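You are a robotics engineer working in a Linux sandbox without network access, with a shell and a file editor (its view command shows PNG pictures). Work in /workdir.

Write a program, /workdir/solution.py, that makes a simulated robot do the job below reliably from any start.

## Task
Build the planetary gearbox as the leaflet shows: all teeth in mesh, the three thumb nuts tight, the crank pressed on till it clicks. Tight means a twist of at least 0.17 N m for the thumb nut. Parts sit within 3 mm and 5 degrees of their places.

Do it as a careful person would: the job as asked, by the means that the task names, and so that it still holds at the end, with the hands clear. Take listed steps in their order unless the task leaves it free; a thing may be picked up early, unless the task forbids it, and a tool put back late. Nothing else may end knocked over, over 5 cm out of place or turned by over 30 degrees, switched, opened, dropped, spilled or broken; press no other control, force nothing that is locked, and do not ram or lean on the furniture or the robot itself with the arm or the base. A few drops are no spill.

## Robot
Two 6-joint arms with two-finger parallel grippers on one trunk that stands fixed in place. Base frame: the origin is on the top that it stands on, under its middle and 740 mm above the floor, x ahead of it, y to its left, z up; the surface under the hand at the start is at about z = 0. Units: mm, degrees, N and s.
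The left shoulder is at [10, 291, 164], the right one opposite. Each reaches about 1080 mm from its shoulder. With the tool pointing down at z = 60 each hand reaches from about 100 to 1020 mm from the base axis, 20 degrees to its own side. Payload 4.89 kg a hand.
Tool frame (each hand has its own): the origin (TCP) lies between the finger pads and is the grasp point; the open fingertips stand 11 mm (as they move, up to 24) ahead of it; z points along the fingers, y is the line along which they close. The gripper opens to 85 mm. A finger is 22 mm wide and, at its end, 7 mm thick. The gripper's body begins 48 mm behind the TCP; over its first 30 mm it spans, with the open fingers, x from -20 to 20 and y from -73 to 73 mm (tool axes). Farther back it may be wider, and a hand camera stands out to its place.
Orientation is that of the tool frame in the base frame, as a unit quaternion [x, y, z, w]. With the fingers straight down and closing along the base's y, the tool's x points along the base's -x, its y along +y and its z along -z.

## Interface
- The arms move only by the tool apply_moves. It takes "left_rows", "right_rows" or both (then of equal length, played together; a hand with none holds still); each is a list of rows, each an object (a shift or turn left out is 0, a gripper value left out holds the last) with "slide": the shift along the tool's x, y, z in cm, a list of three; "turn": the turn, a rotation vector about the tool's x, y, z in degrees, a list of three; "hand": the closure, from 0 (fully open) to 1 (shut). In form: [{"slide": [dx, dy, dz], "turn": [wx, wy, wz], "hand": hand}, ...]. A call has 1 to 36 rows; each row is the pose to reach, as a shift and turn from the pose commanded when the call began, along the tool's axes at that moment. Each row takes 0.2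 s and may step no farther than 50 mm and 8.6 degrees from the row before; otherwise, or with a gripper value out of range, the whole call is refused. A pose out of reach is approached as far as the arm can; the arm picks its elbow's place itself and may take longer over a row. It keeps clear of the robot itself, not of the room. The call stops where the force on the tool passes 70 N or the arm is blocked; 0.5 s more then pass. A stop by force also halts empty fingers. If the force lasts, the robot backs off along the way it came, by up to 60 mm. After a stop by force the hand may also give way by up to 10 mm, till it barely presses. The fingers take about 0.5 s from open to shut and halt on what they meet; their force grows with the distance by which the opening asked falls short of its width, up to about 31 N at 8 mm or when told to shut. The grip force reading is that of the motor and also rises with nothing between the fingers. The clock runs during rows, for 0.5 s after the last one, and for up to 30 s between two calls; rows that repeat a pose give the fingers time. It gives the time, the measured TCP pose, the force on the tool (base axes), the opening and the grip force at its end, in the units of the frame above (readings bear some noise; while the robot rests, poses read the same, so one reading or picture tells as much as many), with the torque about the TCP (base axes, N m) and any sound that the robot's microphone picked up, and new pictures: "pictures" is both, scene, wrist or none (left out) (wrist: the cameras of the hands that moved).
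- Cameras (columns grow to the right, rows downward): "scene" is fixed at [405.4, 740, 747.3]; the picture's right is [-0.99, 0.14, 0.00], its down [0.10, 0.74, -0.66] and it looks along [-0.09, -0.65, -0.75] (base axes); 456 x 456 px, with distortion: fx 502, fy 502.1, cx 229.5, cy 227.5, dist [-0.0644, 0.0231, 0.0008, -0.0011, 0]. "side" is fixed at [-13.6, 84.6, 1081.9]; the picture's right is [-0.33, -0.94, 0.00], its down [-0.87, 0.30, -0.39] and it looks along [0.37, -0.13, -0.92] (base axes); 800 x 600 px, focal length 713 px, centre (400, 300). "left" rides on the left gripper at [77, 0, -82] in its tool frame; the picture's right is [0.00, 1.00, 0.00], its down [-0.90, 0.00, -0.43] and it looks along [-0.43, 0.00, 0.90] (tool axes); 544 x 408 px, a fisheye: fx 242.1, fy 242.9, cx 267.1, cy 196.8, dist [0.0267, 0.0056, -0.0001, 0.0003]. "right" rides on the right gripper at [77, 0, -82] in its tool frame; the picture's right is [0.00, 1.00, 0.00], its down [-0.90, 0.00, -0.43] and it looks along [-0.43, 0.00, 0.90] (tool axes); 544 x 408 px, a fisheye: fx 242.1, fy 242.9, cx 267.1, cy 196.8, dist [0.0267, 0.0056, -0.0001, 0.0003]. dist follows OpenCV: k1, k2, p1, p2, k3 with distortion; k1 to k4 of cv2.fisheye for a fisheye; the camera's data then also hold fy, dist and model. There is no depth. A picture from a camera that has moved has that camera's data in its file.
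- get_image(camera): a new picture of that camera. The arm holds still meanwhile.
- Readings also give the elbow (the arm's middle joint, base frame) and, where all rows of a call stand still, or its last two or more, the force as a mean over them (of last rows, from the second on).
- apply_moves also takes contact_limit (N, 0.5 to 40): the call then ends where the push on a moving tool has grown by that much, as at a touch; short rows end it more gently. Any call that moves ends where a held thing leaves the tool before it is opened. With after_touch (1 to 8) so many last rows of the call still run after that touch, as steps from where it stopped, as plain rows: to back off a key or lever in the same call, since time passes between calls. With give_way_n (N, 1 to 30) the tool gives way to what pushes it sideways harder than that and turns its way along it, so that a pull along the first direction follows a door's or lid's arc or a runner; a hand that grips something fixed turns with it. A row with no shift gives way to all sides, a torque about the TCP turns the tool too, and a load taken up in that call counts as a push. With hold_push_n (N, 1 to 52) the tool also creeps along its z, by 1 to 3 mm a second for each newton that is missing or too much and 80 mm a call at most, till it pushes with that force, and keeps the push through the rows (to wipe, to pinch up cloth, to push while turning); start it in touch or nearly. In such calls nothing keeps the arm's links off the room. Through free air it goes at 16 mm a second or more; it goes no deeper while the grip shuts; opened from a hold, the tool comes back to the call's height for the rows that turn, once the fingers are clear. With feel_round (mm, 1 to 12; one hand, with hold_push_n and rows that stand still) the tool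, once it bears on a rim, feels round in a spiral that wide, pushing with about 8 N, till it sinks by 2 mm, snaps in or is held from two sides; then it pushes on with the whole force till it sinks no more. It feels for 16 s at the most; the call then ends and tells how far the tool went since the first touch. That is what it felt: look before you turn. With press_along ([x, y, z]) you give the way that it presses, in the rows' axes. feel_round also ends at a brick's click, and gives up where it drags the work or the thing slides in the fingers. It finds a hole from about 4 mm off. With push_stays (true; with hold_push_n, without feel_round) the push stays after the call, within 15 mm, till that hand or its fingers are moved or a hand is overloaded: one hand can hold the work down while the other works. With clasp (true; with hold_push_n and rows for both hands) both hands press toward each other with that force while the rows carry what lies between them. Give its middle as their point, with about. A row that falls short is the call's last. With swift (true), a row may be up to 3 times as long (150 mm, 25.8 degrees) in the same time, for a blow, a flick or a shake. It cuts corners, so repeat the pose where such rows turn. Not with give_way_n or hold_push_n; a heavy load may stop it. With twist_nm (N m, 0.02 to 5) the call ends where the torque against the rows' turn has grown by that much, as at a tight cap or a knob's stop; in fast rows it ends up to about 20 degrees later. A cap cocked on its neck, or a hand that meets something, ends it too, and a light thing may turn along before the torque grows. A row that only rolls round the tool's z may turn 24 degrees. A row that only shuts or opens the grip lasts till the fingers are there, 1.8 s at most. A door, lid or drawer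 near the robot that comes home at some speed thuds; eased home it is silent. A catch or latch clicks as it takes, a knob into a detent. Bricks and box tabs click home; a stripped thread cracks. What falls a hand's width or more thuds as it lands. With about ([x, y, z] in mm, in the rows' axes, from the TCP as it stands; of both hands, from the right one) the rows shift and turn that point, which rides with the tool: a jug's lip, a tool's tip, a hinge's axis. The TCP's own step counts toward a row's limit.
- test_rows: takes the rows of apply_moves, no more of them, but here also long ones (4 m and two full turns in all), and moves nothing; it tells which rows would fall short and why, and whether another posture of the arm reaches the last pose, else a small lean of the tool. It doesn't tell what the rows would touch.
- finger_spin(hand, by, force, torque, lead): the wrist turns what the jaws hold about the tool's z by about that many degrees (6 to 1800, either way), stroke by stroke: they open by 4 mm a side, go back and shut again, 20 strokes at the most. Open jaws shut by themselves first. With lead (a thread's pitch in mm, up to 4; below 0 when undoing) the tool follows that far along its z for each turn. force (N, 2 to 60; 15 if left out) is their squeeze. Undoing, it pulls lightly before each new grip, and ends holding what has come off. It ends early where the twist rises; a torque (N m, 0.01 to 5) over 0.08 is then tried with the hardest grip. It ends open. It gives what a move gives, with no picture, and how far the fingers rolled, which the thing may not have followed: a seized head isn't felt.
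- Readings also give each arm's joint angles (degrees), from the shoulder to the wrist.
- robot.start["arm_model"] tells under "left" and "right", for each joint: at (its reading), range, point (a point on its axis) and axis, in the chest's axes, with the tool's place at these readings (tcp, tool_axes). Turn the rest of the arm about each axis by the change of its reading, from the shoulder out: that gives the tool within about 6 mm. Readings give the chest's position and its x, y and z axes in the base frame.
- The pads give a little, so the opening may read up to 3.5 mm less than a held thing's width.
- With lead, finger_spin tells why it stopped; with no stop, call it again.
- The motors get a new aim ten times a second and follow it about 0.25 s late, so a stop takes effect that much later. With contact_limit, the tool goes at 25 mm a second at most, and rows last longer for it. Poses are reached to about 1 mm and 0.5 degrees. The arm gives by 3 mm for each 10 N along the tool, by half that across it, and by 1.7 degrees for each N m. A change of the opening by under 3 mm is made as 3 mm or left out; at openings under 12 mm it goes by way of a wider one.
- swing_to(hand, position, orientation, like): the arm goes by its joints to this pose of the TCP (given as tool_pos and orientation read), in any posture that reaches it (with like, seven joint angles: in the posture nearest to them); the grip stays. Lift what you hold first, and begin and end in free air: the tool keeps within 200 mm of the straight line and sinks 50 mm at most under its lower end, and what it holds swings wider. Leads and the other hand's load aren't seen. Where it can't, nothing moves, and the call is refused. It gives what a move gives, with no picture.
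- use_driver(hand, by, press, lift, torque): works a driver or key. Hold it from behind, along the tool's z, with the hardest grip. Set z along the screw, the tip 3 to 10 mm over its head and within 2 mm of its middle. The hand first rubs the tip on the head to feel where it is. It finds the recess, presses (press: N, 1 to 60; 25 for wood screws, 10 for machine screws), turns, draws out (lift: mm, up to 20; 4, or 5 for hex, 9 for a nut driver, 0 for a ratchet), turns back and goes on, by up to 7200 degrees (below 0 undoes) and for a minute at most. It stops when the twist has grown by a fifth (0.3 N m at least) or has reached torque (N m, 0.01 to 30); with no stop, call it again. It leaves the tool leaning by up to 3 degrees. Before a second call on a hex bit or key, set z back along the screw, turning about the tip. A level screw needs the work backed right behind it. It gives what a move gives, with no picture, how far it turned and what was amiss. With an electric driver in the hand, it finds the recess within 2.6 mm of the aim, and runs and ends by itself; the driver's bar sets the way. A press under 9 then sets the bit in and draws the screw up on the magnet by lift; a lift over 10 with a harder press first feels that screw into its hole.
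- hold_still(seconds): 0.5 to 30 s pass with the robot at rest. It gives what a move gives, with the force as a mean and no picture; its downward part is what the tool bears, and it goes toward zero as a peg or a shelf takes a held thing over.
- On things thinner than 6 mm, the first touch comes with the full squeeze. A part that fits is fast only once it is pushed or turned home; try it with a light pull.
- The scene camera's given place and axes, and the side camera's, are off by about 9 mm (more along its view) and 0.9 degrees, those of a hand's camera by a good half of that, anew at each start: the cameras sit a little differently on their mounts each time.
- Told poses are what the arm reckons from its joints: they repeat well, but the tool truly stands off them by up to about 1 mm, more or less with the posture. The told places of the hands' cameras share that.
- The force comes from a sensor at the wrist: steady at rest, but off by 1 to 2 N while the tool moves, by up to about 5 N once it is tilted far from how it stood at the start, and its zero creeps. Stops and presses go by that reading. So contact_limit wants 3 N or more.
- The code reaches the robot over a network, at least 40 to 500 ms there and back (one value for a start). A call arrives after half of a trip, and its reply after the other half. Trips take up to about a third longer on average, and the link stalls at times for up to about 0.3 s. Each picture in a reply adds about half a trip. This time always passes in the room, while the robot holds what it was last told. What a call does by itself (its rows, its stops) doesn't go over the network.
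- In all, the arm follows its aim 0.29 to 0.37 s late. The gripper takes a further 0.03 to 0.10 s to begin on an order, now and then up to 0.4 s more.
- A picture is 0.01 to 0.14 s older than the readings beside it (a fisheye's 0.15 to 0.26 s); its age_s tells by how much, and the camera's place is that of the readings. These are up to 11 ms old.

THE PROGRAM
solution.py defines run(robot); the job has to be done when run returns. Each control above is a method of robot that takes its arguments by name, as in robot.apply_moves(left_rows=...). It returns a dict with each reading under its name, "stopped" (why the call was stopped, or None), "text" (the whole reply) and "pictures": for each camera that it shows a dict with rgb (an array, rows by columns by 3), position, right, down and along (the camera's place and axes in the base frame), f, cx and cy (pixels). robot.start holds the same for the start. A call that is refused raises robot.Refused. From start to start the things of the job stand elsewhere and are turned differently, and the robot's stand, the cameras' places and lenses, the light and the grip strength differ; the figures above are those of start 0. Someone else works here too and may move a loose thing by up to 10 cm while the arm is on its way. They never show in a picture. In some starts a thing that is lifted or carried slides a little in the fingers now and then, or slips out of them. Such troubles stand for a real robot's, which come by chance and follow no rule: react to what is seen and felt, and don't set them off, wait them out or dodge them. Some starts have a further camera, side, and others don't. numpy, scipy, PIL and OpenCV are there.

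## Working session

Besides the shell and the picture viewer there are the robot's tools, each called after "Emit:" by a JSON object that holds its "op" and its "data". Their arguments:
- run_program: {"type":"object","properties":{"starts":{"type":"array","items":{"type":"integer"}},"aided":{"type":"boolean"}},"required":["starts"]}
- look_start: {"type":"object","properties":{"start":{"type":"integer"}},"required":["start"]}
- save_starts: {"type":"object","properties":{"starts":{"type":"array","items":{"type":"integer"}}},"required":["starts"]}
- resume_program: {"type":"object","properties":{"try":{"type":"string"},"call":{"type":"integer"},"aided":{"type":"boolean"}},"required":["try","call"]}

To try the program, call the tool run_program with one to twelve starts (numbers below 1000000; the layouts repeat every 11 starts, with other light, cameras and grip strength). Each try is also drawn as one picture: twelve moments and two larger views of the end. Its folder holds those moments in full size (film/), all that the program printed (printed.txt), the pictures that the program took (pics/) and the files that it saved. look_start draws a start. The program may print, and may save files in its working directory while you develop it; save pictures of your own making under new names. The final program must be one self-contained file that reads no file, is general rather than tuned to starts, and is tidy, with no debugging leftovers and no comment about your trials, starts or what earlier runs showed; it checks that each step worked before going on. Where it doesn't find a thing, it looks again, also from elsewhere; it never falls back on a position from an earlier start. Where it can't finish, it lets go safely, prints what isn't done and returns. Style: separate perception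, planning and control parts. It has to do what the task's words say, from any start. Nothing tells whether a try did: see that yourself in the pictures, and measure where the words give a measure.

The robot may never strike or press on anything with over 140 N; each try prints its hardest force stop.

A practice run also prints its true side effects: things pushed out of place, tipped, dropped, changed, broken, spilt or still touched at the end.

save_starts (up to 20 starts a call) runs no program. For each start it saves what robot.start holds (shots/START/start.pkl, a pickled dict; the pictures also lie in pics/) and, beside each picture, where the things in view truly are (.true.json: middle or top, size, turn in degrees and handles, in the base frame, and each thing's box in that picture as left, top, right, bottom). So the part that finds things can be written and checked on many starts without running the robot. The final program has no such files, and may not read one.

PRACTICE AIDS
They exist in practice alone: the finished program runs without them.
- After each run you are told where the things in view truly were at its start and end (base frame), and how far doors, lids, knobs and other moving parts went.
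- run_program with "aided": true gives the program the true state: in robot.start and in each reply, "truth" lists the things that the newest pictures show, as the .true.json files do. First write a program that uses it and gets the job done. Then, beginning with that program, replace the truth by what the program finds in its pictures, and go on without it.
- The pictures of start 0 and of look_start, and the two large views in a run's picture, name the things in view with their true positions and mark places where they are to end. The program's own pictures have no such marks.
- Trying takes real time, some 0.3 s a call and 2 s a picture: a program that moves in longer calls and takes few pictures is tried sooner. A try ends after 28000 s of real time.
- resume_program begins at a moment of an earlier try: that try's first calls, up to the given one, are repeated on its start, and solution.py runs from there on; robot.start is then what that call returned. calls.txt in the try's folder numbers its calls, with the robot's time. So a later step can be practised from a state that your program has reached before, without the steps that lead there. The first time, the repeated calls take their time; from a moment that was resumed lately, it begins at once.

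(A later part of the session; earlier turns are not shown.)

```bash
cd /workdir && cat dev/src/b_*.py
```

```text
# ======================================================================================================
# Part models
# ======================================================================================================

def circle(radius, centre=(0, 0), count=48):
    return radius * heading(np.arange(count) * 360.0 / count)[:, :2] + np.asarray(centre)[:2]


def bar(length, start_radius, end_radius, angle=0.0):
    """Outline of a round-ended arm that runs from the origin toward `angle`."""
    taper = np.degrees(np.arcsin((start_radius - end_radius) / length))
    nose = end_radius * heading(np.linspace(taper - 90, 90 - taper, 24)) + (length, 0, 0)
    tail = start_radius * heading(np.linspace(90 - taper, 270 + taper, 24))
    return transform(upright(0, 0, 0, angle), np.vstack([nose, tail]))[:, :2]


def toothed(count, flank):
    """Outline with `count` teeth, one along x; `flank` lists (radius, half width) from root to tip."""
    radius, half_width = np.array(flank, float).T
    angle = np.degrees(np.arcsin(half_width / radius))
    angles = np.concatenate([-angle, angle[::-1]]) + 360.0 / count * np.arange(count)[:, None]
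    return (np.concatenate([radius, radius[::-1]])[None, :, None] * heading(angles))[..., :2].reshape(-1, 2)


def square(half_side, angle=0.0):
    return half_side * np.sqrt(2) * heading(angle + 45.0 + 90.0 * np.arange(4))[:, :2]


class Solid:
    """Upright prisms (outline, bottom, top) less holes, kept as two height maps and as points on their edges."""
    CELL = 0.2

    def __init__(self, prisms, holes=(), spacing=1.0):
        edges = [self._edges(*prism, spacing) for prism in [*prisms, *holes]]
        self.points, self.along, self.corners, self.on_top = (np.concatenate(part) for part in zip(*edges))
        self.low, self.high = self.points.min(0) - (1, 1, 0), self.points.max(0) + (1, 1, 0)
        self.tops = self._map([(outline, top) for outline, _, top in sorted(prisms, key=lambda prism: prism[2])]
                              + [(outline, -1) for outline, _, _ in holes])
        self.bottoms = self._map([(outline, bottom) for outline, bottom, _ in sorted(prisms, key=lambda prism: -prism[1])])
        self.skin = self._skin(spacing)
        self.sparse = self.skin[np.unique(self.skin // 2.5, axis=0, return_index=True)[1]]
        self.middle = self.skin.mean(0)
        self.radius = np.linalg.norm(self.sparse - self.middle, axis=1).max()

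    def _map(self, layers):
        """A map with each layer (outline, height) painted over the ones before."""
        heights = np.full(np.ceil((self.high - self.low)[1::-1] / self.CELL).astype(int) + 1, -1, np.float32)
        for outline, height in layers:
            cells = np.round((outline - self.low[:2]) / self.CELL * 16).astype(np.int32)
            cv2.fillPoly(heights, [cells], float(height), shift=4)
        return heights

    @staticmethod
    def _edges(outline, bottom, top, spacing):
        """Points on both rims and on the upright lines, their directions, the sides that meet at each upright
        line, and which points lie on the top rim."""
        sides = np.roll(outline, -1, 0) - outline
        counts = np.maximum(np.round(np.linalg.norm(sides, axis=1) / spacing), 1).astype(int)
        index = np.repeat(np.arange(len(outline)), counts)
        share = np.concatenate([(np.arange(count) + 0.5) / count for count in counts])
        rim = outline[index] + share[:, None] * sides[index]
        levels = np.linspace(bottom, top, 2 * max(1, int((top - bottom) / spacing / 1.5)) + 1)[1::2]
        walls = np.c_[np.repeat(outline, len(levels), 0), np.tile(levels, len(outline))]
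        points = np.vstack([np.c_[rim, np.full(len(rim), z)] for z in (top, bottom)] + [walls])
        along = np.vstack([np.c_[unit(sides[index]), np.zeros(len(rim))]] * 2 + [np.tile(UP, (len(walls), 1))])
        corners = np.vstack([np.zeros((2 * len(rim), 4)),
                             np.repeat(np.c_[sides, np.roll(sides, 1, 0)], len(levels), 0)])
        return points, along, corners, np.arange(len(points)) < len(rim)

    def _skin(self, spacing):
        """Points all over the surface."""
        stride = round(spacing / self.CELL)
        levels = np.linspace(self.low[2] + 0.01, self.high[2] - 0.01, int((self.high - self.low)[2] / spacing) + 2)
        filled = (self.bottoms[::stride, ::stride, None] < levels) & (levels < self.tops[::stride, ::stride, None])
        row, column, level = np.nonzero(filled & ~ndimage.binary_erosion(filled))
        return np.c_[self.low[:2] + np.c_[column, row] * stride * self.CELL, levels[level]]

    def hit(self, origin, directions):
        """Distance along each ray to the solid, infinite where the ray misses it."""
        near, far = box_crossing(origin, directions, self.low, self.high)
        result = np.full(len(directions), np.inf)
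        crossing = np.flatnonzero(near < far)
        if len(crossing):
            span = (far - near)[crossing, None]
            steps = np.linspace(0.002, 0.998, int(np.clip(span.max() / 0.5, 8, 120)))
            depth = (near[crossing, None] + span * steps).astype(np.float32)
            x, y, z = (np.float32(origin[k]) + depth * directions[crossing, k, None].astype(np.float32)
                       for k in range(3))
            rows = np.clip(((y - self.low[1]) / self.CELL + 0.5).astype(int), 0, self.tops.shape[0] - 1)
            columns = np.clip(((x - self.low[0]) / self.CELL + 0.5).astype(int), 0, self.tops.shape[1] - 1)
            inside = (self.bottoms[rows, columns] < z) & (z < self.tops[rows, columns])
            found = inside.any(1)
            result[crossing[found]] = depth[found, inside[found].argmax(1)]
        return result


@dataclass(eq=False)
class Kind:
    """A sort of part. Its frame has the origin under its bore and z up, as it sits in the gearbox."""
    name: str
    count: int
    colour: object          # a hue in degrees, or 'dark', 'black', 'white' or 'steel'
    solid: Solid
    period: float           # turn about z after which it looks the same; 0 for a round part
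    area: tuple             # least and greatest area that it covers in a picture, in square mm
    creases: bool = False   # whether the rims of its top faces stand out against its own walls
    reversible: bool = False
    bore: float = 0.0       # radius of a bore that is too narrow for light to get in


@dataclass(eq=False)
class Thing:
    kind: Kind
    pose: np.ndarray
    mounted: bool = False
    fast: bool = False      # whether a nut is tight or the crank has clicked
    doubtful: bool = False  # whether it may lie in another way than its pose says

    @property
    def centre(self):
        return transform(self.pose, self.kind.solid.middle)

    @property
    def points(self):
        return transform(self.pose, self.kind.solid.sparse)

    @property
    def standing(self):
        """Whether it stands upright on the table."""
        return tilt_of(self.pose) < 1.0 and self.pose[2, 3] < 1.0


def on_table(kind, frame):
    """The pose raised or lowered till the part touches the table."""
    return shifted(frame, (0.3 - transform(frame, kind.solid.points)[:, 2].min()) * UP)


def equivalents(kind, frame):
    """The poses in which a part looks the same as in this one."""
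    return [frame @ upright(0, 0, 0, turn) for turn in np.arange(0.0, 360.0, kind.period or 15.0)]


STUD_CIRCLE = 69.5
STUD_ANGLES = (90.0, 210.0, 330.0)
PIN_CIRCLE = 36.0
PIN_ANGLES = (30.0, 150.0, 270.0)
STUD_PLACES = STUD_CIRCLE * heading(np.array(STUD_ANGLES))
PIN_PLACES = PIN_CIRCLE * heading(np.array(PIN_ANGLES))
TOOTH_PITCH = 30.0
CRANK_HUB = 11.4            # height of the crank's hub
SQUARE_FOOT = 40.5          # height at which the sun's shaft becomes square
GEAR_OUTLINE = toothed(12, [(14.8, 2.25), (17.0, 2.25), (19.0, 1.6), (20.4, 0.7)])

BASE = Kind('base', 1, 'dark', Solid([(circle(81.8, count=120), 4.0, 8.8)], spacing=2.0), 0, (14000, 30000))
STUDS = Kind('studs', 1, 'steel', Solid([(circle(3.0, place, 24), 34.0, 57.5) for place in STUD_PLACES]), 120, (0, 0))
RING = Kind('ring gear', 1, 180.0, Solid(
    [(circle(63.1, count=120), 0.3, 19.8)] + [(bar(STUD_CIRCLE, 8.7, 8.7, angle), 0.3, 19.8) for angle in STUD_ANGLES],
    [(toothed(36, [(52.4, 3.5), (54.9, 2.35), (57.4, 1.0)]), 0.3, 19.8)]
    + [(circle(3.6, place, 20), 0.3, 19.8) for place in STUD_PLACES]), 120, (2200, 11000), creases=True, reversible=True)
CARRIER = Kind('planet carrier', 1, 265.0, Solid(
    [(circle(17.2), 0.3, 7.8)] + [(bar(PIN_CIRCLE, 9.9, 9.9, angle), 0.3, 7.8) for angle in PIN_ANGLES]
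    + [(circle(4.85, place, 24), 7.8, 27.0) for place in PIN_PLACES]), 120, (1200, 4500))
PLANET = Kind('planet gear', 3, 20.0, Solid([(GEAR_OUTLINE, 0.4, 11.5), (circle(9.95), 11.5, 23.5)]), 30, (500, 1900))
SUN = Kind('sun gear', 1, 51.0, Solid(
    [(GEAR_OUTLINE, 0.4, 11.4), (circle(8.9), 11.4, SQUARE_FOOT), (square(5.0, 45.0), SQUARE_FOOT, 50.7)]),
    90, (650, 2400))
SPACER = Kind('spacer', 3, 'black', Solid([(circle(7.4), 0.4, 14.4)], spacing=0.8), 0, (90, 400), reversible=True)
BRIDGE = Kind('bearing bridge', 1, 'white', Solid(
    [(circle(19.0), 0.3, 4.8), (circle(15.5), 4.8, 13.7)]
    + [(bar(STUD_CIRCLE, 8.7, 8.7, angle), 0.3, 4.8) for angle in STUD_ANGLES],
    [(circle(9.4), 0.3, 13.7)] + [(circle(3.6, place, 20), 0.3, 4.8) for place in STUD_PLACES]),
    120, (2000, 6000), creases=True)
NUT = Kind('thumb nut', 3, 42.0, Solid([(circle(7.0), 0.2, 3.1), (circle(11.65), 3.1, 12.8)], spacing=0.8),
           0, (220, 700), bore=3.0)
CRANK = Kind('crank', 1, 0.0, Solid(
    [(bar(37.8, 11.8, 7.85), 0.5, 11.4), (circle(6.85, (37.8, 0), 24), 11.4, 35.2)],
    [(square(5.55, 45.0), 0.5, 11.4)]), 360, (500, 1900))
LOOSE_KINDS = (RING, BRIDGE, CARRIER, SUN, PLANET, CRANK, NUT, SPACER)

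# The leaflet leans back from its lower edge. Its frame: origin in the middle of that edge, x toward its back.
LEAFLET_WIDTH, LEAFLET_DEPTH, LEAFLET_HEIGHT, LEAFLET_FOOT = 420.0, 134.0, 265.0, 193.0


def fingertip_reach(opening):
    """How far the fingertips stand ahead of the TCP; the fingers swing forward as they close."""
    return 11.0 + np.sqrt(57.15 ** 2 - (opening / 2 - 4.9) ** 2) - 43.0 - (85.0 - opening) / 85.0 * 0.9


def gripper_boxes(opening):
    """The fingertips, the finger links and the body as boxes (low corner, high corner) in the tool frame."""
    half, tip = opening / 2, fingertip_reach(opening)
    finger = [((-11.0, half, tip - 38.0), (11.0, half + 7.5, tip)),
              ((-14.0, half, tip - 56.0), (14.0, half + 21.0, tip - 36.0)),
              ((-20.0, half / 2, -78.0), (20.0, max(half + 31.0, 62.0), tip - 52.0))]
    mirrored = [((low[0], -high[1], low[2]), (high[0], -low[1], high[2])) for low, high in finger]
    body = [((-20.0, -44.0, -78.0), (20.0, 44.0, -48.0)), ((-38.0, -62.0, -140.0), (38.0, 62.0, -72.0))]
    return np.array(finger + mirrored + body)
```

```bash
cd /workdir && cat dev/src/c_*.py | head -c 29000
```

```text
# ======================================================================================================
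# Perception
# ======================================================================================================

@dataclass
class Mount:
    """How a hand camera sits on its tool."""
    told: np.ndarray                                                    # in the tool's frame, as the robot tells it
    offset: np.ndarray = field(default_factory=lambda: np.zeros(3))     # of told camera places from told tool places
    correction: np.ndarray = field(default_factory=lambda: np.eye(4))   # from the told camera to the true one


def camera_pose(picture):
    result = pose(picture['position'])
    axes = np.stack([picture['right'], picture['down'], picture['along']], 1)
    result[:3, :3] = Rotation.from_matrix(axes).as_matrix()
    return result


def pixel_grid(low, high, step=1):
    return np.stack(np.meshgrid(np.arange(low[0], high[0], step), np.arange(low[1], high[1], step)), -1)


def sample(image, pixels):
    """Interpolated values of an image at pixels of any shape (..., 2)."""
    flat = np.asarray(pixels, np.float32).reshape(-1, 2)
    padded = np.resize(flat, (len(flat) // 256 + 1, 256, 2))
    values = cv2.remap(image, padded, None, cv2.INTER_LINEAR, borderMode=cv2.BORDER_CONSTANT)
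    return values.reshape(-1, *image.shape[2:])[:len(flat)].reshape(*pixels.shape[:-1], *image.shape[2:])


class View:
    """One picture of a hand's fisheye camera, scaled so that the bare table is white with a brightness of 1."""

    def __init__(self, picture, mount, reading, opening, screens):
        self.mount, self.opening = mount, opening
        self.reading = reading      # the tool pose last read
        self.screens = screens      # balls that stand for the robot's links
        self.stated = camera_pose(picture)
        self.focal = np.array([picture['f'], picture.get('fy', picture['f'])])
        self.middle = np.array([picture['cx'], picture['cy']])
        self.distortion = np.array(picture['dist'], float)[:4]
        rgb = np.asarray(picture['rgb'], np.float32)
        self.free = self._free_pixels(rgb)
        self.image = rgb / self._table_colour(rgb[self.free > 0][::7])
        self.hue, self.saturation, self.value = cv2.split(
            cv2.cvtColor(cv2.GaussianBlur(self.image, (0, 0), 0.7), cv2.COLOR_RGB2HSV))
        self.depth = np.full_like(self.free, np.inf)        # distance to the known things that the picture shows
        self.explained = np.zeros_like(self.free)           # how much each pixel looks like such a thing
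        self._likeness, self._evidence = {}, {}

    @property
    def told(self):
        return shifted(self.stated, -self.mount.offset)

    @property
    def tool(self):
        return self.told @ inverse(self.mount.told)

    @property
    def camera(self):
        return self.told @ self.mount.correction

    @property
    def eye(self):
        return self.camera[:3, 3]

    def from_tool(self):
        """The same picture with the tool's frame in place of the base frame."""
        view = copy.copy(self)
        view.stated = shifted(self.mount.told, self.mount.offset)
        return view

    def knowing(self, things, balls):
        """The same picture, told which things are in it and which balls are in the way."""
        view = copy.copy(self)
        view.free, view._evidence = self.free.copy(), {}
        layers = [self.rendered(thing) for thing in things]
        view.depth = np.min(layers, 0)
        for thing, layer in zip(things, layers):
            shown = cv2.dilate((np.isfinite(layer) & (layer == view.depth)).astype(np.float32), np.ones((5, 5)))
            view.explained = np.maximum(view.explained, shown * self.likeness(thing.kind.colour))
        for ball in np.vstack([balls, self.screens]):
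            centre = np.round(self.project(ball[:3])).astype(int).tolist()
            cv2.circle(view.free, centre, int(ball[3] * self.pixels_per_mm(ball[:3])), 0.0, -1)
        return view

    def rendered(self, thing):
        """Map of the distance to the thing, infinite beside it."""
        result = np.full_like(self.free, np.inf)
        outline = self.project(thing.points)
        low, high = (np.clip(corner, 0, result.shape[::-1]).astype(int) for corner in (outline.min(0) - 5, outline.max(0) + 6))
        pixels = pixel_grid(low, high).reshape(-1, 2)
        result[pixels[:, 1], pixels[:, 0]] = depths(thing, self, pixels)
        return result

    def _free_pixels(self, rgb):
        """Mask of the pixels that lie inside the lens's circle and do not show the gripper."""
        height, width = rgb.shape[:2]
        pixels = pixel_grid((0, 0), (width, height), 2) + 0.5
        to_tool = inverse(self.tool)
        rays = (self.rays(pixels) @ to_tool[:3, :3].T).reshape(-1, 3).astype(np.float32)
        free = np.linalg.norm((pixels - self.middle) / self.focal, axis=-1).ravel() < 1.1
        for low, high in gripper_boxes(self.opening):
            near, far = box_crossing(transform(to_tool, self.eye).astype(np.float32), rays, low - 0.7, high + 0.7)
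            free &= near >= far
        mask = cv2.resize(free.reshape(pixels.shape[:2]).astype(np.float32), (width, height),
                          interpolation=cv2.INTER_NEAREST)
        return cv2.erode(mask, np.ones((3, 3)), borderValue=0)

    @staticmethod
    def _table_colour(colours):
        value = colours.max(1)
        grey = (value - colours.min(1) < 0.27 * value) & (value > 0.6 * np.percentile(value, 85))
        return np.median(colours[grey] if grey.sum() > 50 else colours, 0) + 1.0

    def _bend(self, angle):
        return 1.0 + np.polyval([*self.distortion[::-1], 0.0], angle * angle)

    def lens(self, points):
        """Pixels of points given in the camera's frame."""
        off_axis = np.hypot(points[..., 0], points[..., 1]) + 1e-9
        angle = np.arctan2(off_axis, points[..., 2])
        return self.middle + self.focal * points[..., :2] * (angle * self._bend(angle) / off_axis)[..., None]

    def project(self, points):
        return self.lens(transform(inverse(self.camera), points))

    def rays(self, pixels):
        bent = (pixels - self.middle) / self.focal
        size = np.linalg.norm(bent, axis=-1) + 1e-9
        angle = size
        for _ in range(4):
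            angle = size / self._bend(angle)
        local = np.concatenate([bent * (np.sin(angle) / size)[..., None], np.cos(angle)[..., None]], -1)
        return local @ self.camera[:3, :3].T

    def on_level(self, pixels, z):
        """Where the rays through these pixels meet a level plane."""
        rays = self.rays(np.asarray(pixels, float))
        return self.eye + rays * ((z - self.eye[2]) / np.minimum(rays[..., 2], -1e-3))[..., None]

    def sees(self, points):
        return sample(self.free, self.project(points)) > 0.99

    def pixels_per_mm(self, point):
        return self.focal[0] / np.linalg.norm(point - self.eye)

    def likeness(self, colour):
        """Map of how much each pixel looks like a part of this colour, from 0 to 1."""
        if colour not in self._likeness:
            self._likeness[colour] = self._compute_likeness(colour).astype(np.float32)
        return self._likeness[colour]

    def evidence(self, colour):
        """Map of how much each pixel speaks for (up to 1) or against (down to -1) an unknown part of this colour."""
        if colour not in self._evidence:
            likeness, other = self.likeness(colour), np.maximum(self.likeness('table'), self.explained)
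            self._evidence[colour] = (likeness * (1.0 - self.explained) - (1.0 - likeness) * np.maximum(other, 0.3)) * self.free
        return self._evidence[colour]

    def _compute_likeness(self, colour):
        vivid = ramp(self.saturation, 0.2, 0.42) * ramp(self.saturation * self.value, 0.04, 0.1)
        if colour == 'table':
            return ramp(self.saturation, 0.3, 0.2) * ramp(self.value, 0.4, 0.55)
        if colour == 'paper':
            return ramp(self.saturation, 0.3, 0.2) * ramp(self.value, 0.9, 1.4)
        if colour == 'dark':
            return ramp(self.value, 0.62, 0.4) * (1 - ramp(self.saturation * self.value, 0.14, 0.24))
        if colour == 'black':
            return ramp(self.value / self._background(), 0.75, 0.5) * (1 - ramp(self.saturation * self.value, 0.1, 0.18))
        if colour == 'white':
            return ramp(self.value / self._background(), 1.06, 1.18) * (1 - vivid)
        if colour == 'steel':
            smooth = cv2.medianBlur(np.clip(self.image * 140, 0, 255).astype(np.uint8), 35) / 140.0
            return ramp(np.linalg.norm(self.image - smooth, axis=2), 0.05, 0.25)
        return vivid * ramp(np.abs(wrap(self.hue - colour)), 17.0, 9.0)

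    def _background(self):
        """Brightness of the table round each pixel."""
        table_like = (self.free > 0) & (self.saturation < 0.2) & (self.value > 0.5)
        small = (np.where(table_like, np.minimum(self.value, 1.8), 1.0)[::4, ::4] * 140).astype(np.uint8)
        return cv2.resize(cv2.medianBlur(small, 27), self.value.shape[::-1]).astype(np.float32) / 140.0

    def edge_feature(self, colour, crease):
        """Map that is higher on the inner side of a part's edge than on the outer side."""
        if colour in ('dark', 'black'):
            return 1.0 / (self.value + 0.1)
        if colour == 'white':
            return (self.value * (1.0 - self.saturation) + 0.05) ** 2
        return (self.likeness(colour) * self.value if crease else self.likeness(colour)) + 0.2


# ---- Fitting a model's edges to pictures -------------------------------------------------------------

@dataclass
class Edges:
    """Points on a model (in its frame) with the pixels where the picture shows them."""
    view: View
    points: np.ndarray
    pixels: np.ndarray
    normals: np.ndarray
    sought: int

    def misfit(self, model_to_camera):
        return ((self.view.lens(transform(model_to_camera, self.points)) - self.pixels) * self.normals).sum(1)


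@dataclass
class Fit:
    pose: np.ndarray
    support: float      # share of the model's visible edge points that lie on an edge of the picture
    count: int          # number of those points


def depths(thing, view, pixels):
    to_thing = inverse(thing.pose)
    return thing.kind.solid.hit(transform(to_thing, view.eye), view.rays(pixels) @ to_thing[:3, :3].T)


def visible_edges(thing, view, others, with_creases):
    """The model's edge points that the view should show: points, pixels, outward normals, crease or outline."""
    solid = thing.kind.solid
    eye = transform(inverse(thing.pose), view.eye)
    to_eye, sides = eye[:2] - solid.points[:, :2], solid.corners
    facing = [sides[:, k] * to_eye[:, 1] - sides[:, k + 1] * to_eye[:, 0] for k in (0, 2)]
    index = np.flatnonzero(facing[0] * facing[1] <= 0)
    pixels = view.project(transform(thing.pose, solid.points[index]))
    tangents = view.project(transform(thing.pose, solid.points[index] + 0.2 * solid.along[index])) - pixels
    distance = np.linalg.norm(solid.points[index] - eye, axis=1)
    normals = unit(tangents)[:, ::-1] * (1, -1)
    keep = np.linalg.norm(tangents, axis=1) > 0.06 * view.focal[0] / distance
    keep &= np.minimum(sample(view.free, pixels + 2 * normals), sample(view.free, pixels - 2 * normals)) > 0.99
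    index, pixels, normals, distance = index[keep], pixels[keep], normals[keep], distance[keep]

    ahead, behind = (depths(thing, view, pixels + side * normals) for side in (0.7, -0.7))
    outline = np.isfinite(ahead) != np.isfinite(behind)
    outward = np.where(np.isfinite(ahead), -1.0, 1.0)
    crease = np.zeros(len(index), bool)
    if with_creases:
        to_local = thing.pose[:3, :3]
        sunk = [solid.points[index, 2] - eye[2] - np.minimum(depths(thing, view, pixels + side * normals), 1e4)
                * (view.rays(pixels + side * normals) @ to_local)[:, 2] for side in (2.0, -2.0)]
        level = [np.abs(drop) < 0.55 for drop in sunk]
        crease = solid.on_top[index] & ~outline & ((level[0] & (sunk[1] > 0.7)) | (level[1] & (sunk[0] > 0.7)))
        outward = np.where(crease, np.where(level[0], -1.0, 1.0), outward)
    keep = outline | crease
    index, pixels, distance, crease = index[keep], pixels[keep], distance[keep], crease[keep]
    normals = (normals * outward[:, None])[keep]

    keep = np.isfinite(depths(thing, view, pixels - 2.5 * normals))
    keep &= crease | np.isinf(depths(thing, view, pixels + 3.0 * normals))
    for other in others:
        for side in (-2.5, 2.5):
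            depth = depths(other, view, pixels + side * normals)
            keep &= np.isinf(depth) if other.kind.colour == thing.kind.colour else depth > distance - 1.0
    return solid.points[index[keep]], pixels[keep], normals[keep], crease[keep]


def find_edges(thing, view, reach, others=()):
    """Searches across each of the model's edges, `reach` pixels either way, for that edge in the picture."""
    points, pixels, normals, crease = visible_edges(thing, view, others, thing.kind.creases and reach <= 4)
    if not len(points):
        return Edges(view, points, pixels, normals, 0)
    offsets = np.arange(-reach - 2.5, reach + 2.51, 0.5)
    lines = pixels[:, None] + offsets[None, :, None] * normals[:, None]
    colours = sample(view.image, lines)
    slope = ndimage.gaussian_filter1d(np.linalg.norm(colours[:, 2:] - colours[:, :-2], axis=2), 1.0, axis=1)[:, 3:-3]
    feature = sample(view.edge_feature(thing.kind.colour, False), lines)
    if crease.any():
        feature[crease] = sample(view.edge_feature(thing.kind.colour, True), lines[crease])
    drop = (1.0 - feature[:, 8:] / np.maximum(feature[:, :-8], 1e-3))[:, 1:-1]
    free = sample(view.free, lines)
    offsets = offsets[5:-5]
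    before, here, after = slope[:, :-2], slope[:, 1:-1], slope[:, 2:]
    usable = (here >= before) & (here > after) & (drop > 0.15) & (np.minimum(free[:, 9:-1], free[:, 1:-9]) > 0.5)
    score = usable * drop * np.sqrt(here) * (1.0 - 0.3 * (offsets / reach) ** 2)
    best = np.arange(len(points)), score.argmax(1)
    peak = offsets[best[1]] + 0.25 * (before - after)[best] / np.minimum((before - 2 * here + after)[best], -1e-6)
    found = score[best] > 0
    return Edges(view, points[found], (pixels + peak[:, None] * normals)[found], normals[found], len(points))


def nudged(frame, change, pivot):
    """The pose shifted by change[:3] and turned by change[3:6] about the point `pivot` of its own frame."""
    return shifted(turned_about(frame, transform(frame, pivot), change[3:6]), change[:3])


def refine(kinds, start, views, spread, others=(), reaches=(6, 3, 2, 2), expected=None):
    """Fits the pose shared by rigidly joined models. `spread` tells how far the three shifts and three turns may
    plausibly lie from the expected pose."""
    expected = start if expected is None else expected
    pivot = kinds[0].solid.middle * UP
    change = np.zeros(7)
    change[:3] = transform(start, pivot) - transform(expected, pivot)
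    change[3:6] = turn_of(start @ inverse(expected))
    spread = np.array([*spread, 0.3])       # the last unknown is how far blur moves all edges outward
    found = []

    def misfits(values):
        placed = nudged(expected, values, pivot)
        return [edges.misfit(to_camera @ placed) + values[6] for edges, to_camera in found]

    def residuals(values, softness):
        weighted = [np.sign(misfit) * np.sqrt(np.log1p((misfit / softness) ** 2)) * softness
                    / (0.8 * np.sqrt(max(len(misfit), 150) / 150)) for misfit in misfits(values)]
        return np.concatenate(weighted + [values / spread])

    for reach in reaches:
        placed = nudged(expected, change, pivot)
        found = [(find_edges(Thing(kind, placed), view, reach, others), inverse(view.camera))
                 for view in views for kind in kinds]
        change = change + least_squares(lambda step: residuals(change + step, 0.3 * reach), np.zeros(7),
                                        x_scale=np.minimum(spread, 1), max_nfev=10).x
    count = sum(int((np.abs(misfit) < 1.0).sum()) for misfit in misfits(change))
    return Fit(nudged(expected, change, pivot), count / max(1, sum(edges.sought for edges, _ in found)), count)


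def align(mount, views):
    """Splits the step from the tool's told place to the camera's into a part that turns with the tool and one that
    does not; the views have to be turned in different ways."""
    turns = np.vstack([np.c_[view.reading[:3, :3], np.eye(3)] for view in views] + [0.2 * np.eye(6)[3:]])
    steps = np.concatenate([(view.stated - view.reading)[:3, 3] for view in views] + [np.zeros(3)])
    mount.told[:3, 3], mount.offset = np.linalg.lstsq(turns, steps, rcond=None)[0].reshape(2, 3)


def calibrate(mount, views, plate):
    """Finds the mount's correction from views of the base plate. Returns the plate's fit."""
    values = np.zeros(8)
    spread = np.array([8.0, 8.0, 15.0, 1.0, 1.0, 1.0, 50.0, 50.0])
    found = []

    def misfits(trial):
        correction, placed = pose(trial[:3], trial[3:6]), shifted(plate, (*trial[6:], 0))
        return np.concatenate([edges.misfit(inverse(edges.view.told @ correction) @ placed) for edges in found])

    for reach in (36, 18, 8, 4, 2, 2):
        found = [find_edges(Thing(BASE, shifted(plate, (*values[6:], 0))), view, reach) for view in views]
        values = values + least_squares(lambda step: np.r_[misfits(values + step), (values + step) / spread],
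                                        np.zeros(8), loss='soft_l1', f_scale=0.1 * reach, max_nfev=20).x
        mount.correction = pose(values[:3], values[3:6])
    count = int((np.abs(misfits(values)) < 1.0).sum())
    return Fit(shifted(plate, (*values[6:], 0)), count / max(1, sum(edges.sought for edges in found)), count)


# ---- Finding a part's pose without a close guess ----------------------------------------------------

def match_silhouette(kind, guess, view, radius):
    """Slides the model's silhouette up to `radius` mm over the part's colour. Returns the score and the pose."""
    points, centre = transform(guess, kind.solid.skin), Thing(kind, guess).centre
    scale = view.pixels_per_mm(centre)
    pixels = np.round(view.project(points)).astype(int)
    margin = int(radius * scale) + 2
    low, high = pixels.min(0) - 3, pixels.max(0) + 4
    if (high - low).max() > 900 or not view.sees(points[::20]).any():
        return 0.0, guess
    columns, rows = np.clip(pixels, 0, np.subtract(view.depth.shape[::-1], 1)).T
    pixels = pixels[np.linalg.norm(points - view.eye, axis=1) < view.depth[rows, columns] + 3.0] - low
    shape = np.zeros((high - low)[::-1], np.float32)
    shape[pixels[:, 1], pixels[:, 0]] = 1.0
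    shape = cv2.morphologyEx(shape, cv2.MORPH_CLOSE, np.ones((int(1.5 * scale) + 2,) * 2), borderValue=0)
    window = cv2.warpAffine(view.evidence(kind.colour), np.c_[np.eye(2), margin - low], (high - low + 2 * margin).tolist())
    _, score, _, corner = cv2.minMaxLoc(cv2.matchTemplate(window, shape, cv2.TM_CCORR))
    moved = view.on_level(view.project(centre) + np.array(corner) - margin, centre[2])
    return score / scale ** 2, shifted(guess, moved - centre)


def match_views(kind, guess, views, radius):
    """Matches the silhouette in each view. Returns the score and the pose where the lines of sight meet."""
    centre, total = Thing(kind, guess).centre, 0.0
    stiffness, pull = np.eye(3), np.zeros(3)
    for view in views:
        score, placed = match_silhouette(kind, guess, view, radius)
        shift = (placed - guess)[:3, 3]
        ray = unit(centre + shift - view.eye)
        across = max(score, 0.0) * (np.eye(3) - np.outer(ray, ray))
        stiffness, pull, total = stiffness + across, pull + across @ shift, total + score
    return total, shifted(guess, np.linalg.solve(stiffness, pull))


def agreement(thing, views):
    """How much the pixels that would show the thing speak for it."""
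    total = 0.0
    for view in views:
        depth = view.rendered(thing)
        rows, columns = np.nonzero(depth < view.depth + 3.0)
        hits = transform(inverse(thing.pose), view.eye + view.rays(np.c_[columns, rows]) * depth[rows, columns, None])
        weights = np.where(np.hypot(hits[:, 0], hits[:, 1]) < thing.kind.bore, -3.0, 1.0)
        total += weights @ view.evidence(thing.kind.colour)[rows, columns] / view.pixels_per_mm(thing.centre) ** 2
    return total


@cache
def fallen_poses(kind):
    """The ways other than upright in which a part can lie on the table: its centre of mass is lowest in them."""
    solid = kind.solid
    rows, columns = np.nonzero(solid.tops > 0)
    tops, bottoms = solid.tops[rows, columns], solid.bottoms[rows, columns]
    mass_centre = np.average(np.c_[solid.low[:2] + np.c_[columns, rows] * solid.CELL, (tops + bottoms) / 2],
                             axis=0, weights=tops - bottoms)
    spins, tips = np.meshgrid(np.arange(0.0, max(kind.period, 1), 3.0), np.arange(45.0, 180.1, 3.0), indexing='ij')
    turns = Rotation.from_euler('zx', np.c_[spins.ravel(), tips.ravel()], degrees=True)
    ups = turns.inv().apply(UP)
    heights = (ups @ mass_centre - (ups @ solid.points[::2].T).min(1)).reshape(spins.shape)
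    stable = (heights <= ndimage.minimum_filter(heights, 7, mode=('wrap', 'nearest'))) & (heights < 32.0) & (tips > 45.0)
    ways = []
    for index in sorted(np.flatnonzero(stable), key=lambda index: heights.flat[index]):
        if all(ups[index] @ way[2, :3] < 0.97 for way in ways) and not (kind.reversible and ups[index, 2] < -0.9):
            ways.append(on_table(kind, pose(turn=turns[index].as_rotvec(degrees=True))))
    return ways


def fit_lying(kind, guess, views, shift, turn, others):
    """Fit of a part that keeps its height and tilt. The pictures may disagree a little about the height."""
    fit = refine([kind], guess, views, (shift, shift, 0.8, 0.01, 0.01, turn), others)
    doubt = 0.03 * max(0.0, (fit.pose[2, 3] - guess[2, 3]) ** 2 - 1.0)
    return Fit(at_height(fit.pose, guess[2, 3]), fit.support - doubt, fit.count)


def lying_fits(kind, way, near, views, radius, others):
    """Fits of a part that lies in a given way within `radius` of a point; the first view is the best."""
    period = kind.period if abs(way[2, 2]) > 0.99 else 360
    matches = []
    for yaw in np.arange(0, max(period, 1), 5.0 if period < 360 else 10.0):
        guess = upright(0, 0, 0, yaw) @ way
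        guess = shifted(guess, (np.asarray(near) - Thing(kind, guess).centre) * (1, 1, 0))
        matches.append(match_silhouette(kind, guess, views[0], radius))
    matches.sort(key=lambda match: -match[0])
    return [Fit(matches[0][1], 0.0, 0)] + [
        fit_lying(kind, match_silhouette(kind, guess, views[0], 4.0)[1], views, 20.0, 20.0, others)
        for score, guess in matches[:3] if score > max(0.3 * kind.area[0], 0.8 * matches[0][0])]


def locate(kind, near, views, radius=25.0, others=()):
    """Best fit of a part that lies on the table as such parts are laid out: upright, or the crank on its side."""
    ways = [np.eye(4)] + (fallen_poses(kind)[:2] if kind is CRANK else [])
    return max((fit for way in ways for fit in lying_fits(kind, way, near, views, radius, others)),
               key=lambda fit: fit.support)


def orientations(kind):
    """Turns that lie about 20 degrees apart and cover all the ways in which the part may point."""
    for tip in np.arange(0.0, 101.0 if kind.reversible else 181.0, 20.0):
        for yaw in np.linspace(0.0, 360.0, int(17.5 * np.sin(np.radians(tip))) + 1, endpoint=False):
            for spin in np.arange(0.0, max(kind.period, 1), 20.0):
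                yield upright(0, 0, 0, yaw) @ pose(turn=(tip, 0, 0)) @ upright(0, 0, 0, spin)


def leaning_fits(kind, near, views, others):
    """Fits of a part that may be turned in any way, as when it has fallen on other things."""
    guesses = [pose(near) @ turn @ pose(-kind.solid.middle) for turn in orientations(kind)]
    matches = sorted((match_views(kind, guess, views, 8.0 + kind.solid.radius / 4) for guess in guesses),
                     key=lambda match: -match[0])
    unlike = []
    for _, guess in matches:
        if len(unlike) < 7 and sum(guess[:3, 2] @ other[:3, 2] > 0.9 for other in unlike) < 2:
            unlike.append(guess)
    for guess in unlike:
        for step in (8.0, 8.0, 4.0, 4.0, 2.0):
            turns = step * np.vstack([np.zeros(3), guess[:3, :3].T, -guess[:3, :3].T])
            guess = max((match_views(kind, turned_about(guess, Thing(kind, guess).centre, turn), views, 4.0) for turn in turns),
                        key=lambda match: match[0])[1]
        fit = refine([kind], guess, views, (4, 4, 4, 8, 8, 8), others, (4, 3, 2, 2))
        if kind.period == 0:
            fit.pose = fit.pose @ upright(0, 0, 0, bearing(fit.pose[2, :2]) - 90.0)
        yield fit


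def locate_anywhere(kind, near, views, others):
    """Best fit of a part that may lie in any way, on the table or on the other things; the views know of those."""
    fits = [fit for way in [np.eye(4), *fallen_poses(kind)] for fit in lying_fits(kind, way, near, views, 25.0, others)]
    lying, surfaces = len(fits), KDTree(np.vstack([thing.points for thing in others]))
    if surfaces.query(near)[0] < kind.solid.radius + 10.0:
        for fit in leaning_fits(kind, near, views, others):
            points = Thing(kind, fit.pose).points
            if surfaces.query(points)[0].min() < 4.0 and points[:, 2].min() > -2.0:
                fits.append(fit)
    scores = np.array([agreement(Thing(kind, fit.pose), views) for fit in fits])
    merits = scores / max(scores.max(), 1.0) + [0.5 * fit.support for fit in fits] + 0.06 * (np.arange(len(fits)) < lying)
    note('candidates', [(int(i < lying), Thing(kind, fits[i].pose).centre.round().tolist(), round(tilt_of(fits[i].pose)), round(scores[i]), round(fits[i].support, 2)) for i in np.argsort(-merits)[:4]])
    return fits[merits.argmax()]


def strange_spots(kind, views, points):
    """Those of the points at which most speaks for an unknown part of this kind, the likeliest first."""
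    votes = []
    for view in views:
        blur = 0.5 * kind.solid.radius * view.focal[0] / view.eye[2]
        votes.append(sample(cv2.GaussianBlur(np.maximum(view.evidence(kind.colour), 0.0), (0, 0), blur), view.project(points)))
    votes = np.sqrt(np.sort(votes, 0)[-3:]).mean(0)
    for _ in range(3):
        best = votes.argmax()
        note('spot', points[best], round(votes[best], 2))
        if votes[best] > 0.2:
            yield points[best]
        votes[np.linalg.norm(points - points[best], axis=1) < 20.0 + kind.solid.radius] = 0.0


def locate_in_hand(kind, start, view, others):
    """Fit, in the tool's frame, of a held part. It can slide along the pads and swing between them."""
    others = [Thing(other.kind, inverse(view.tool) @ other.pose) for other in others]
    return refine([kind], start, [view.from_tool()], (3, 0.7, 3, 0.7, 5, 1.5), others, (10, 5, 3, 2))


def seen_apart(kind, first, second, view):
    """How far apart two poses of a held part lie across the line of sight; along it, one picture tells little."""
    view, points = view.from_tool(), [Thing(kind, frame).points for frame in (first, second)]
    pixels = np.linalg.norm(view.project(points[0]) - view.project(points[1]), axis=1).mean()
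    return pixels / view.pixels_per_mm(points[0].mean(0))


def best_turn(things, centre, views):
    """The turn about an upright axis, of a third of a circle at most, that best lays the things on their colours."""
    def overlap(turn):
        frame = turned_about(np.eye(4), centre, turn * UP)
        return sum(sample(view.likeness(thing.kind.colour) * view.free, view.project(transform(frame, thing.points))).sum()
                   for thing in things for view in views)

    return max(np.arange(-60.0, 60.0, 1.5), key=overlap)


def locate_square(sun, views, others):
    """The sun's teeth look the same after a turn by one tooth; its square end tells which turn is the true one."""
    def count(turn):
        found = [find_edges(Thing(SUN, sun @ upright(0, 0, 0, turn)), view, 3, others) for view in views]
        return sum(((np.abs(edges.misfit(inverse(edges.view.camera) @ sun @ upright(0, 0, 0, turn))) < 1.3)
                    & (edges.points[:, 2] > SQUARE_FOOT)).sum() for edges in found)

    note('square', [count(turn) for turn in (0.0, 30.0, -30.0)])
    return sun @ upright(0, 0, 0, max((0.0, TOOTH_PITCH, -TOOTH_PITCH), key=count))


def locate_studs(plate, views, others=()):
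    """The base's pose, given where its plate is: tries every turn and fits the best one."""
    turns = np.arange(-60.0, 60.0, 1.0)
    axis = (STUD_PLACES[:, None] + np.linspace(40.0, 56.0, 6)[:, None] * UP).reshape(-1, 3)
    points = np.array([transform(plate @ upright(0, 0, 0, turn), axis) for turn in turns])
    score = sum(sample(view.likeness('steel') * view.free, view.project(points)).sum(1) for view in views)
    best = turns[ndimage.gaussian_fil
```

```bash
cd /workdir && cat dev/src/c_*.py | tail -c +28900
```

```text
') * view.free, view.project(points)).sum(1) for view in views)
    best = turns[ndimage.gaussian_filter1d(score, 1.0, mode='wrap').argmax()]
    return refine([BASE, STUDS], plate @ upright(0, 0, 0, best), views, (5, 5, 0.8, 0.01, 0.01, 5), others, (4, 3, 2))


# ---- Searching the table -----------------------------------------------------------------------------

@dataclass
class Sighting:
    place: np.ndarray
    weight: float
    view: View


def in_sight(eye, point, balls):
    """Whether the line from the eye to the point passes clear of all the balls."""
    ray = np.asarray(point) - eye
    share = np.clip((balls[:, :3] - eye) @ ray / (ray @ ray), 0.0, 1.0)
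    return bool(np.all(np.linalg.norm(eye + share[:, None] * ray - balls[:, :3], axis=1) > balls[:, 3]))


def sightings(kind, view):
    """Patches of the part's colour and size that have bare table round them."""
    mask = ((view.likeness(kind.colour) > 0.5) & (view.free > 0)).astype(np.uint8)
    count, labels, stats, centres = cv2.connectedComponentsWithStats(cv2.morphologyEx(mask, cv2.MORPH_CLOSE, np.ones((3, 3))))
    for label in np.flatnonzero(stats[1:, cv2.CC_STAT_AREA] > 15) + 1:
        place = view.on_level(centres[label], kind.solid.middle[2])
        scale = view.pixels_per_mm(place)
        steepness = unit(view.eye - place)[2]
        area = stats[label, cv2.CC_STAT_AREA] / scale ** 2
        if steepness < 0.55 or not kind.area[0] * steepness < area < kind.area[1]:
            continue
        distance = cv2.distanceTransform((labels != label).astype(np.uint8), cv2.DIST_L2, 3)
        margin = (distance > 2.5) & (distance < 4.5 + 5.0 * scale)
        bare = (view.likeness('table') * view.free)[margin].mean()
        darkness = np.median(view.value[labels == label]) / max(np.median(view.value[margin]), 0.1)
        if bare > 0.6 and (kind.colour != 'black' or darkness < 0.6) and in_sight(view.eye, place, view.screens):
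            weight = view.likeness(kind.colour)[labels == label].mean() * bare ** 2 * scale * steepness
            yield Sighting(place, weight * min(1.0, area / (1.5 * kind.area[0])), view)


def grouped(found, radius=30.0):
    """Sightings of the same place, with the best sighting and the best group first."""
    groups = []
    for sighting in sorted(found, key=lambda sighting: -sighting.weight):
        group = next((group for group in groups if flat_distance(group[0].place, sighting.place) < radius), None)
        groups.append([sighting]) if group is None else group.append(sighting)
    return sorted(groups, key=lambda group: -sum(sighting.weight for sighting in group))


def leaflet_points(across, up):
    """Points on the leaflet's face in its own frame; `up` runs from 0 at its lower edge to 1 at its top."""
    across, up = np.broadcast_arrays(across, up)
    return np.stack([up * LEAFLET_DEPTH, across, up * LEAFLET_HEIGHT], -1)


def locate_leaflet(views):
    """The pose at which the leaflet's lower and side edges best part paper from what is round it."""
    cell, ups = 4.0, np.array([0.0, 0.12, 0.24, 0.36, 0.48])
    xs, ys = np.arange(200.0, 1000.0, cell), np.arange(-700.0, 700.0, cell)
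    maps = []
    for up in ups:
        points = np.stack(np.broadcast_arrays(xs[:, None], ys, up * LEAFLET_HEIGHT), -1)
        total, weight = 0.0, 0.05
        for view in views:
            pixels = view.project(points)
            trust = sample(view.free, pixels) * (300.0 / np.linalg.norm(points - view.eye, axis=-1)) ** 3
            total, weight = total + trust * sample(view.likeness('paper'), pixels), weight + trust
        maps.append(total / weight)
    half = LEAFLET_WIDTH / 2
    edge = [(0, (0, y), (1, 0)) for y in np.linspace(-half + 10, half - 10, 12)]
    edge += [(k, (ups[k] * LEAFLET_DEPTH + 8, side * half), (0, -side)) for k in range(len(ups)) for side in (-1, 1)]

    def contrast(turn):
        total = 0.0
        for level, point, inward in edge:
            inner, outer = (transform(upright(0, 0, 0, turn), (*np.add(point, depth * np.array(inward)), 0))[:2] / cell
                            for depth in (5.0, -5.0))
            inside, outside = (np.roll(maps[level], -np.round(shift).astype(int), (0, 1)) for shift in (inner, outer))
            total = total + np.clip(inside - outside, -0.2, 0.3) + 0.1 * inside
        return total

    turns = np.arange(-25.0, 25.1, 1.0)
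    scores = np.array([contrast(turn) for turn in turns])[:, :-40, 70:-70]
    turn, row, column = np.unravel_index(scores.argmax(), scores.shape)
    return Fit(upright(xs[row], ys[column + 70], 0, turns[turn]), float(scores.max()) / (0.4 * len(edge)), len(edge))


def leaflet_balls(leaflet):
    """The leaflet's face and the foot behind it."""
    across = np.linspace(-LEAFLET_WIDTH / 2, LEAFLET_WIDTH / 2, 30)[:, None]
    face = leaflet_points(across, np.linspace(0.0, 1.0, 22))
    foot = leaflet_points(across, np.linspace(0.0, LEAFLET_FOOT / LEAFLET_DEPTH, 12)) * (1, 1, 0)
    return balls_at(transform(leaflet, np.concatenate([face, foot], 1)), 11.0)


class Scene:
    """What is known of where the things are."""

    def __init__(self, leaflet):
        self.leaflet = leaflet_balls(leaflet)
        self.base = None
        self.parts = []

    def loose(self, kind):
        return [part for part in self.parts if part.kind is kind and not part.mounted]

    def mounted(self, kind=None):
        return [part for part in self.parts if part.mounted and kind in (None, part.kind)]

    def gearbox(self):
        return [Thing(BASE, self.base), Thing(STUDS, self.base), *self.mounted()] if self.base is not None else []

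    def things(self):
        return self.gearbox() + [part for part in self.parts if not part.mounted]

    def _move_gearbox(self, start, end):
        """Moves the base and all that is mounted in the way that takes one pose to another."""
        motion = end @ inverse(start)
        self.base = levelled(motion @ self.base, 0.0)
        for part in self.mounted():
            part.pose = levelled(motion @ part.pose, part.pose[2, 3])

    def _turn_carrier(self, carrier, end):
        """Gives the carrier a new pose; the planets go with it and roll in the ring."""
        turn = wrap(yaw_of(end) - yaw_of(carrier.pose))
        for planet in self.mounted(PLANET):
            planet.pose = upright(*(end @ inverse(carrier.pose) @ planet.pose)[:3, 3], yaw_of(planet.pose) - 2.0 * turn)
        carrier.pose = end

    def track(self, views, load=None):
        """Follows the gearbox, which slides easily on the table, and the parts that can turn in it. Returns
        whether the views show them near where they were."""
        held = [Thing(load.kind, view.tool @ load.pose) for view in views if load]

        def fitted(kinds, start, shift, turn, reaches):
            others = [part for part in self.mounted() if part.kind not in kinds] + held
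            fit = refine(kinds, start, views, (shift, shift, 0.5, 0.01, 0.01, turn), others, reaches)
            note('   ', kinds[0].name, show(fit.pose), round(fit.support, 2), fit.count, 'moved', (fit.pose - start)[:3, 3])
            return levelled(fit.pose, start[2, 3]) if fit.support > 0.5 and fit.count > 40 else None

        wide, narrow = (10, 5, 3, 2), (4, 3, 2)
        for ring in self.mounted(RING):
            placed = fitted([RING], ring.pose, 10.0, 5.0, wide)
            if placed is None:
                return False
            self._move_gearbox(ring.pose, placed)
        if not self.mounted(SPACER):
            placed = fitted([BASE, STUDS], self.base, 10.0, 3.0, narrow if self.mounted() else wide)
            if placed is None and not self.mounted():
                return False
            self.base = self.base if placed is None else placed
        for carrier in self.mounted(CARRIER) if load and load.kind in (PLANET, SUN) else []:
            placed = fitted([CARRIER], carrier.pose, 1.0, 4.0, (6, 3, 2))
            if placed is None:
                return load.kind is SUN
            self._turn_carrier(carrier, placed)
        for sun in [] if self.mounted(BRIDGE) else self.mounted(SUN):
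            placed = fitted([SUN], sun.pose, 1.0, 4.0, narrow)
            sun.pose = sun.pose if placed is None else placed
        return True

    def find_gearbox(self, view):
        """Looks for the gearbox in a wide circle round where it was, and for how it and its carrier are turned."""
        if not self.mounted():
            plate = locate(BASE, self.base[:3, 3], [view], 130.0)
            note('find base', show(plate.pose), plate.support)
            if plate.support > 0.4:
                self.base = levelled(locate_studs(upright(*plate.pose[:2, 3], 0.0, yaw_of(self.base)), [view]).pose, 0.0)
            return
        ring = self.mounted(RING)[0]
        found = match_silhouette(RING, ring.pose, view, 130.0)[1]
        for _ in range(2):
            self._move_gearbox(ring.pose, found)
            turn = best_turn(self.mounted(RING) + self.mounted(BRIDGE) + self.mounted(NUT), ring.pose[:3, 3], [view])
            self._move_gearbox(ring.pose, ring.pose @ upright(0, 0, 0, turn))
            found = match_silhouette(RING, ring.pose, view, 8.0)[1]
        for carrier in self.mounted(CARRIER):
            turn = best_turn([carrier, *self.mounted(PLANET)], ring.pose[:3, 3], [view])
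            self._turn_carrier(carrier, carrier.pose @ upright(0, 0, 0, turn))
        note('find gearbox', show(ring.pose), [show(c.pose) for c in self.mounted(CARRIER)])

    def find(self, kind, views):
        """Groups of sightings of this kind of part on the open table, the surest first."""
        others = [thing for thing in self.things() if thing.kind is not kind or thing.mounted]
        taken = np.vstack([thing.points[:, :2] for thing in others] + [self.leaflet[:, :2]])
        found = [sighting for view in views for sighting in sightings(kind, view)
                 if in_sight(view.eye, sighting.place, self.leaflet)
                 and np.linalg.norm(taken - sighting.place[:2], axis=1).min() > 11.0]
        return [group for group in grouped(found) if sum(sighting.weight for sighting in group) > 0.45]

    def missing(self, kind):
        return kind.count - len(self.mounted(kind)) - len(self.loose(kind))

    def hiding_places(self):
        """Points over the table and over the gearbox where a lost part's middle may be."""
        table = np.array(list(itertools.product(np.arange(0.0, 700.0, 5.0), np.arange(-650.0, 650.0, 5.0), [10.0])))
        near = table[np.linalg.norm(table[:, :2] - self.base[:2, 3], axis=1) < 110.0]
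        return np.vstack([table] + [near + rise * UP for rise in np.arange(6.0, 75.0, 6.0)])

    def update(self, views, doubtful=True):
        """Notes the loose parts that the views show, and forgets those whose places they show to be bare."""
        for kind in LOOSE_KINDS:
            unseen = self.loose(kind)
            for group in self.find(kind, views)[:kind.count - len(self.mounted(kind))]:
                part = min(unseen, key=lambda part: flat_distance(part.centre, group[0].place), default=None)
                if part is not None and flat_distance(part.centre, group[0].place) < 14.0:
                    unseen.remove(part)
                    continue
                fit = locate(kind, group[0].place, [group[0].view])
                note('new', kind.name, show(fit.pose), round(fit.support, 2), self.missing(kind))
                if self.missing(kind) > 0 or (fit.support > 0.6 and all(
                        flat_distance(part.centre, Thing(kind, fit.pose).centre) > 10.0 for part in self.loose(kind))):
                    self.parts.append(Thing(kind, fit.pose, doubtful=doubtful))
            for part in unseen:
                if any(self._bare(part, view) for view in views):
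                    note('gone', kind.name, show(part.pose))
                    self.parts.remove(part)

    def _bare(self, part, view):
        """Whether the view shows the part's place from near by, with nothing of its colour there."""
        pixels = view.project(part.points)
        return bool(view.sees(part.points).all() and view.pixels_per_mm(part.centre) > 0.55
                    and in_sight(view.eye, part.centre, np.vstack([view.screens, self.leaflet]))
                    and sample(view.likeness(part.kind.colour), pixels).mean() < 0.1
                    and sample(view.likeness('table'), pixels).mean() > 0.8)
```

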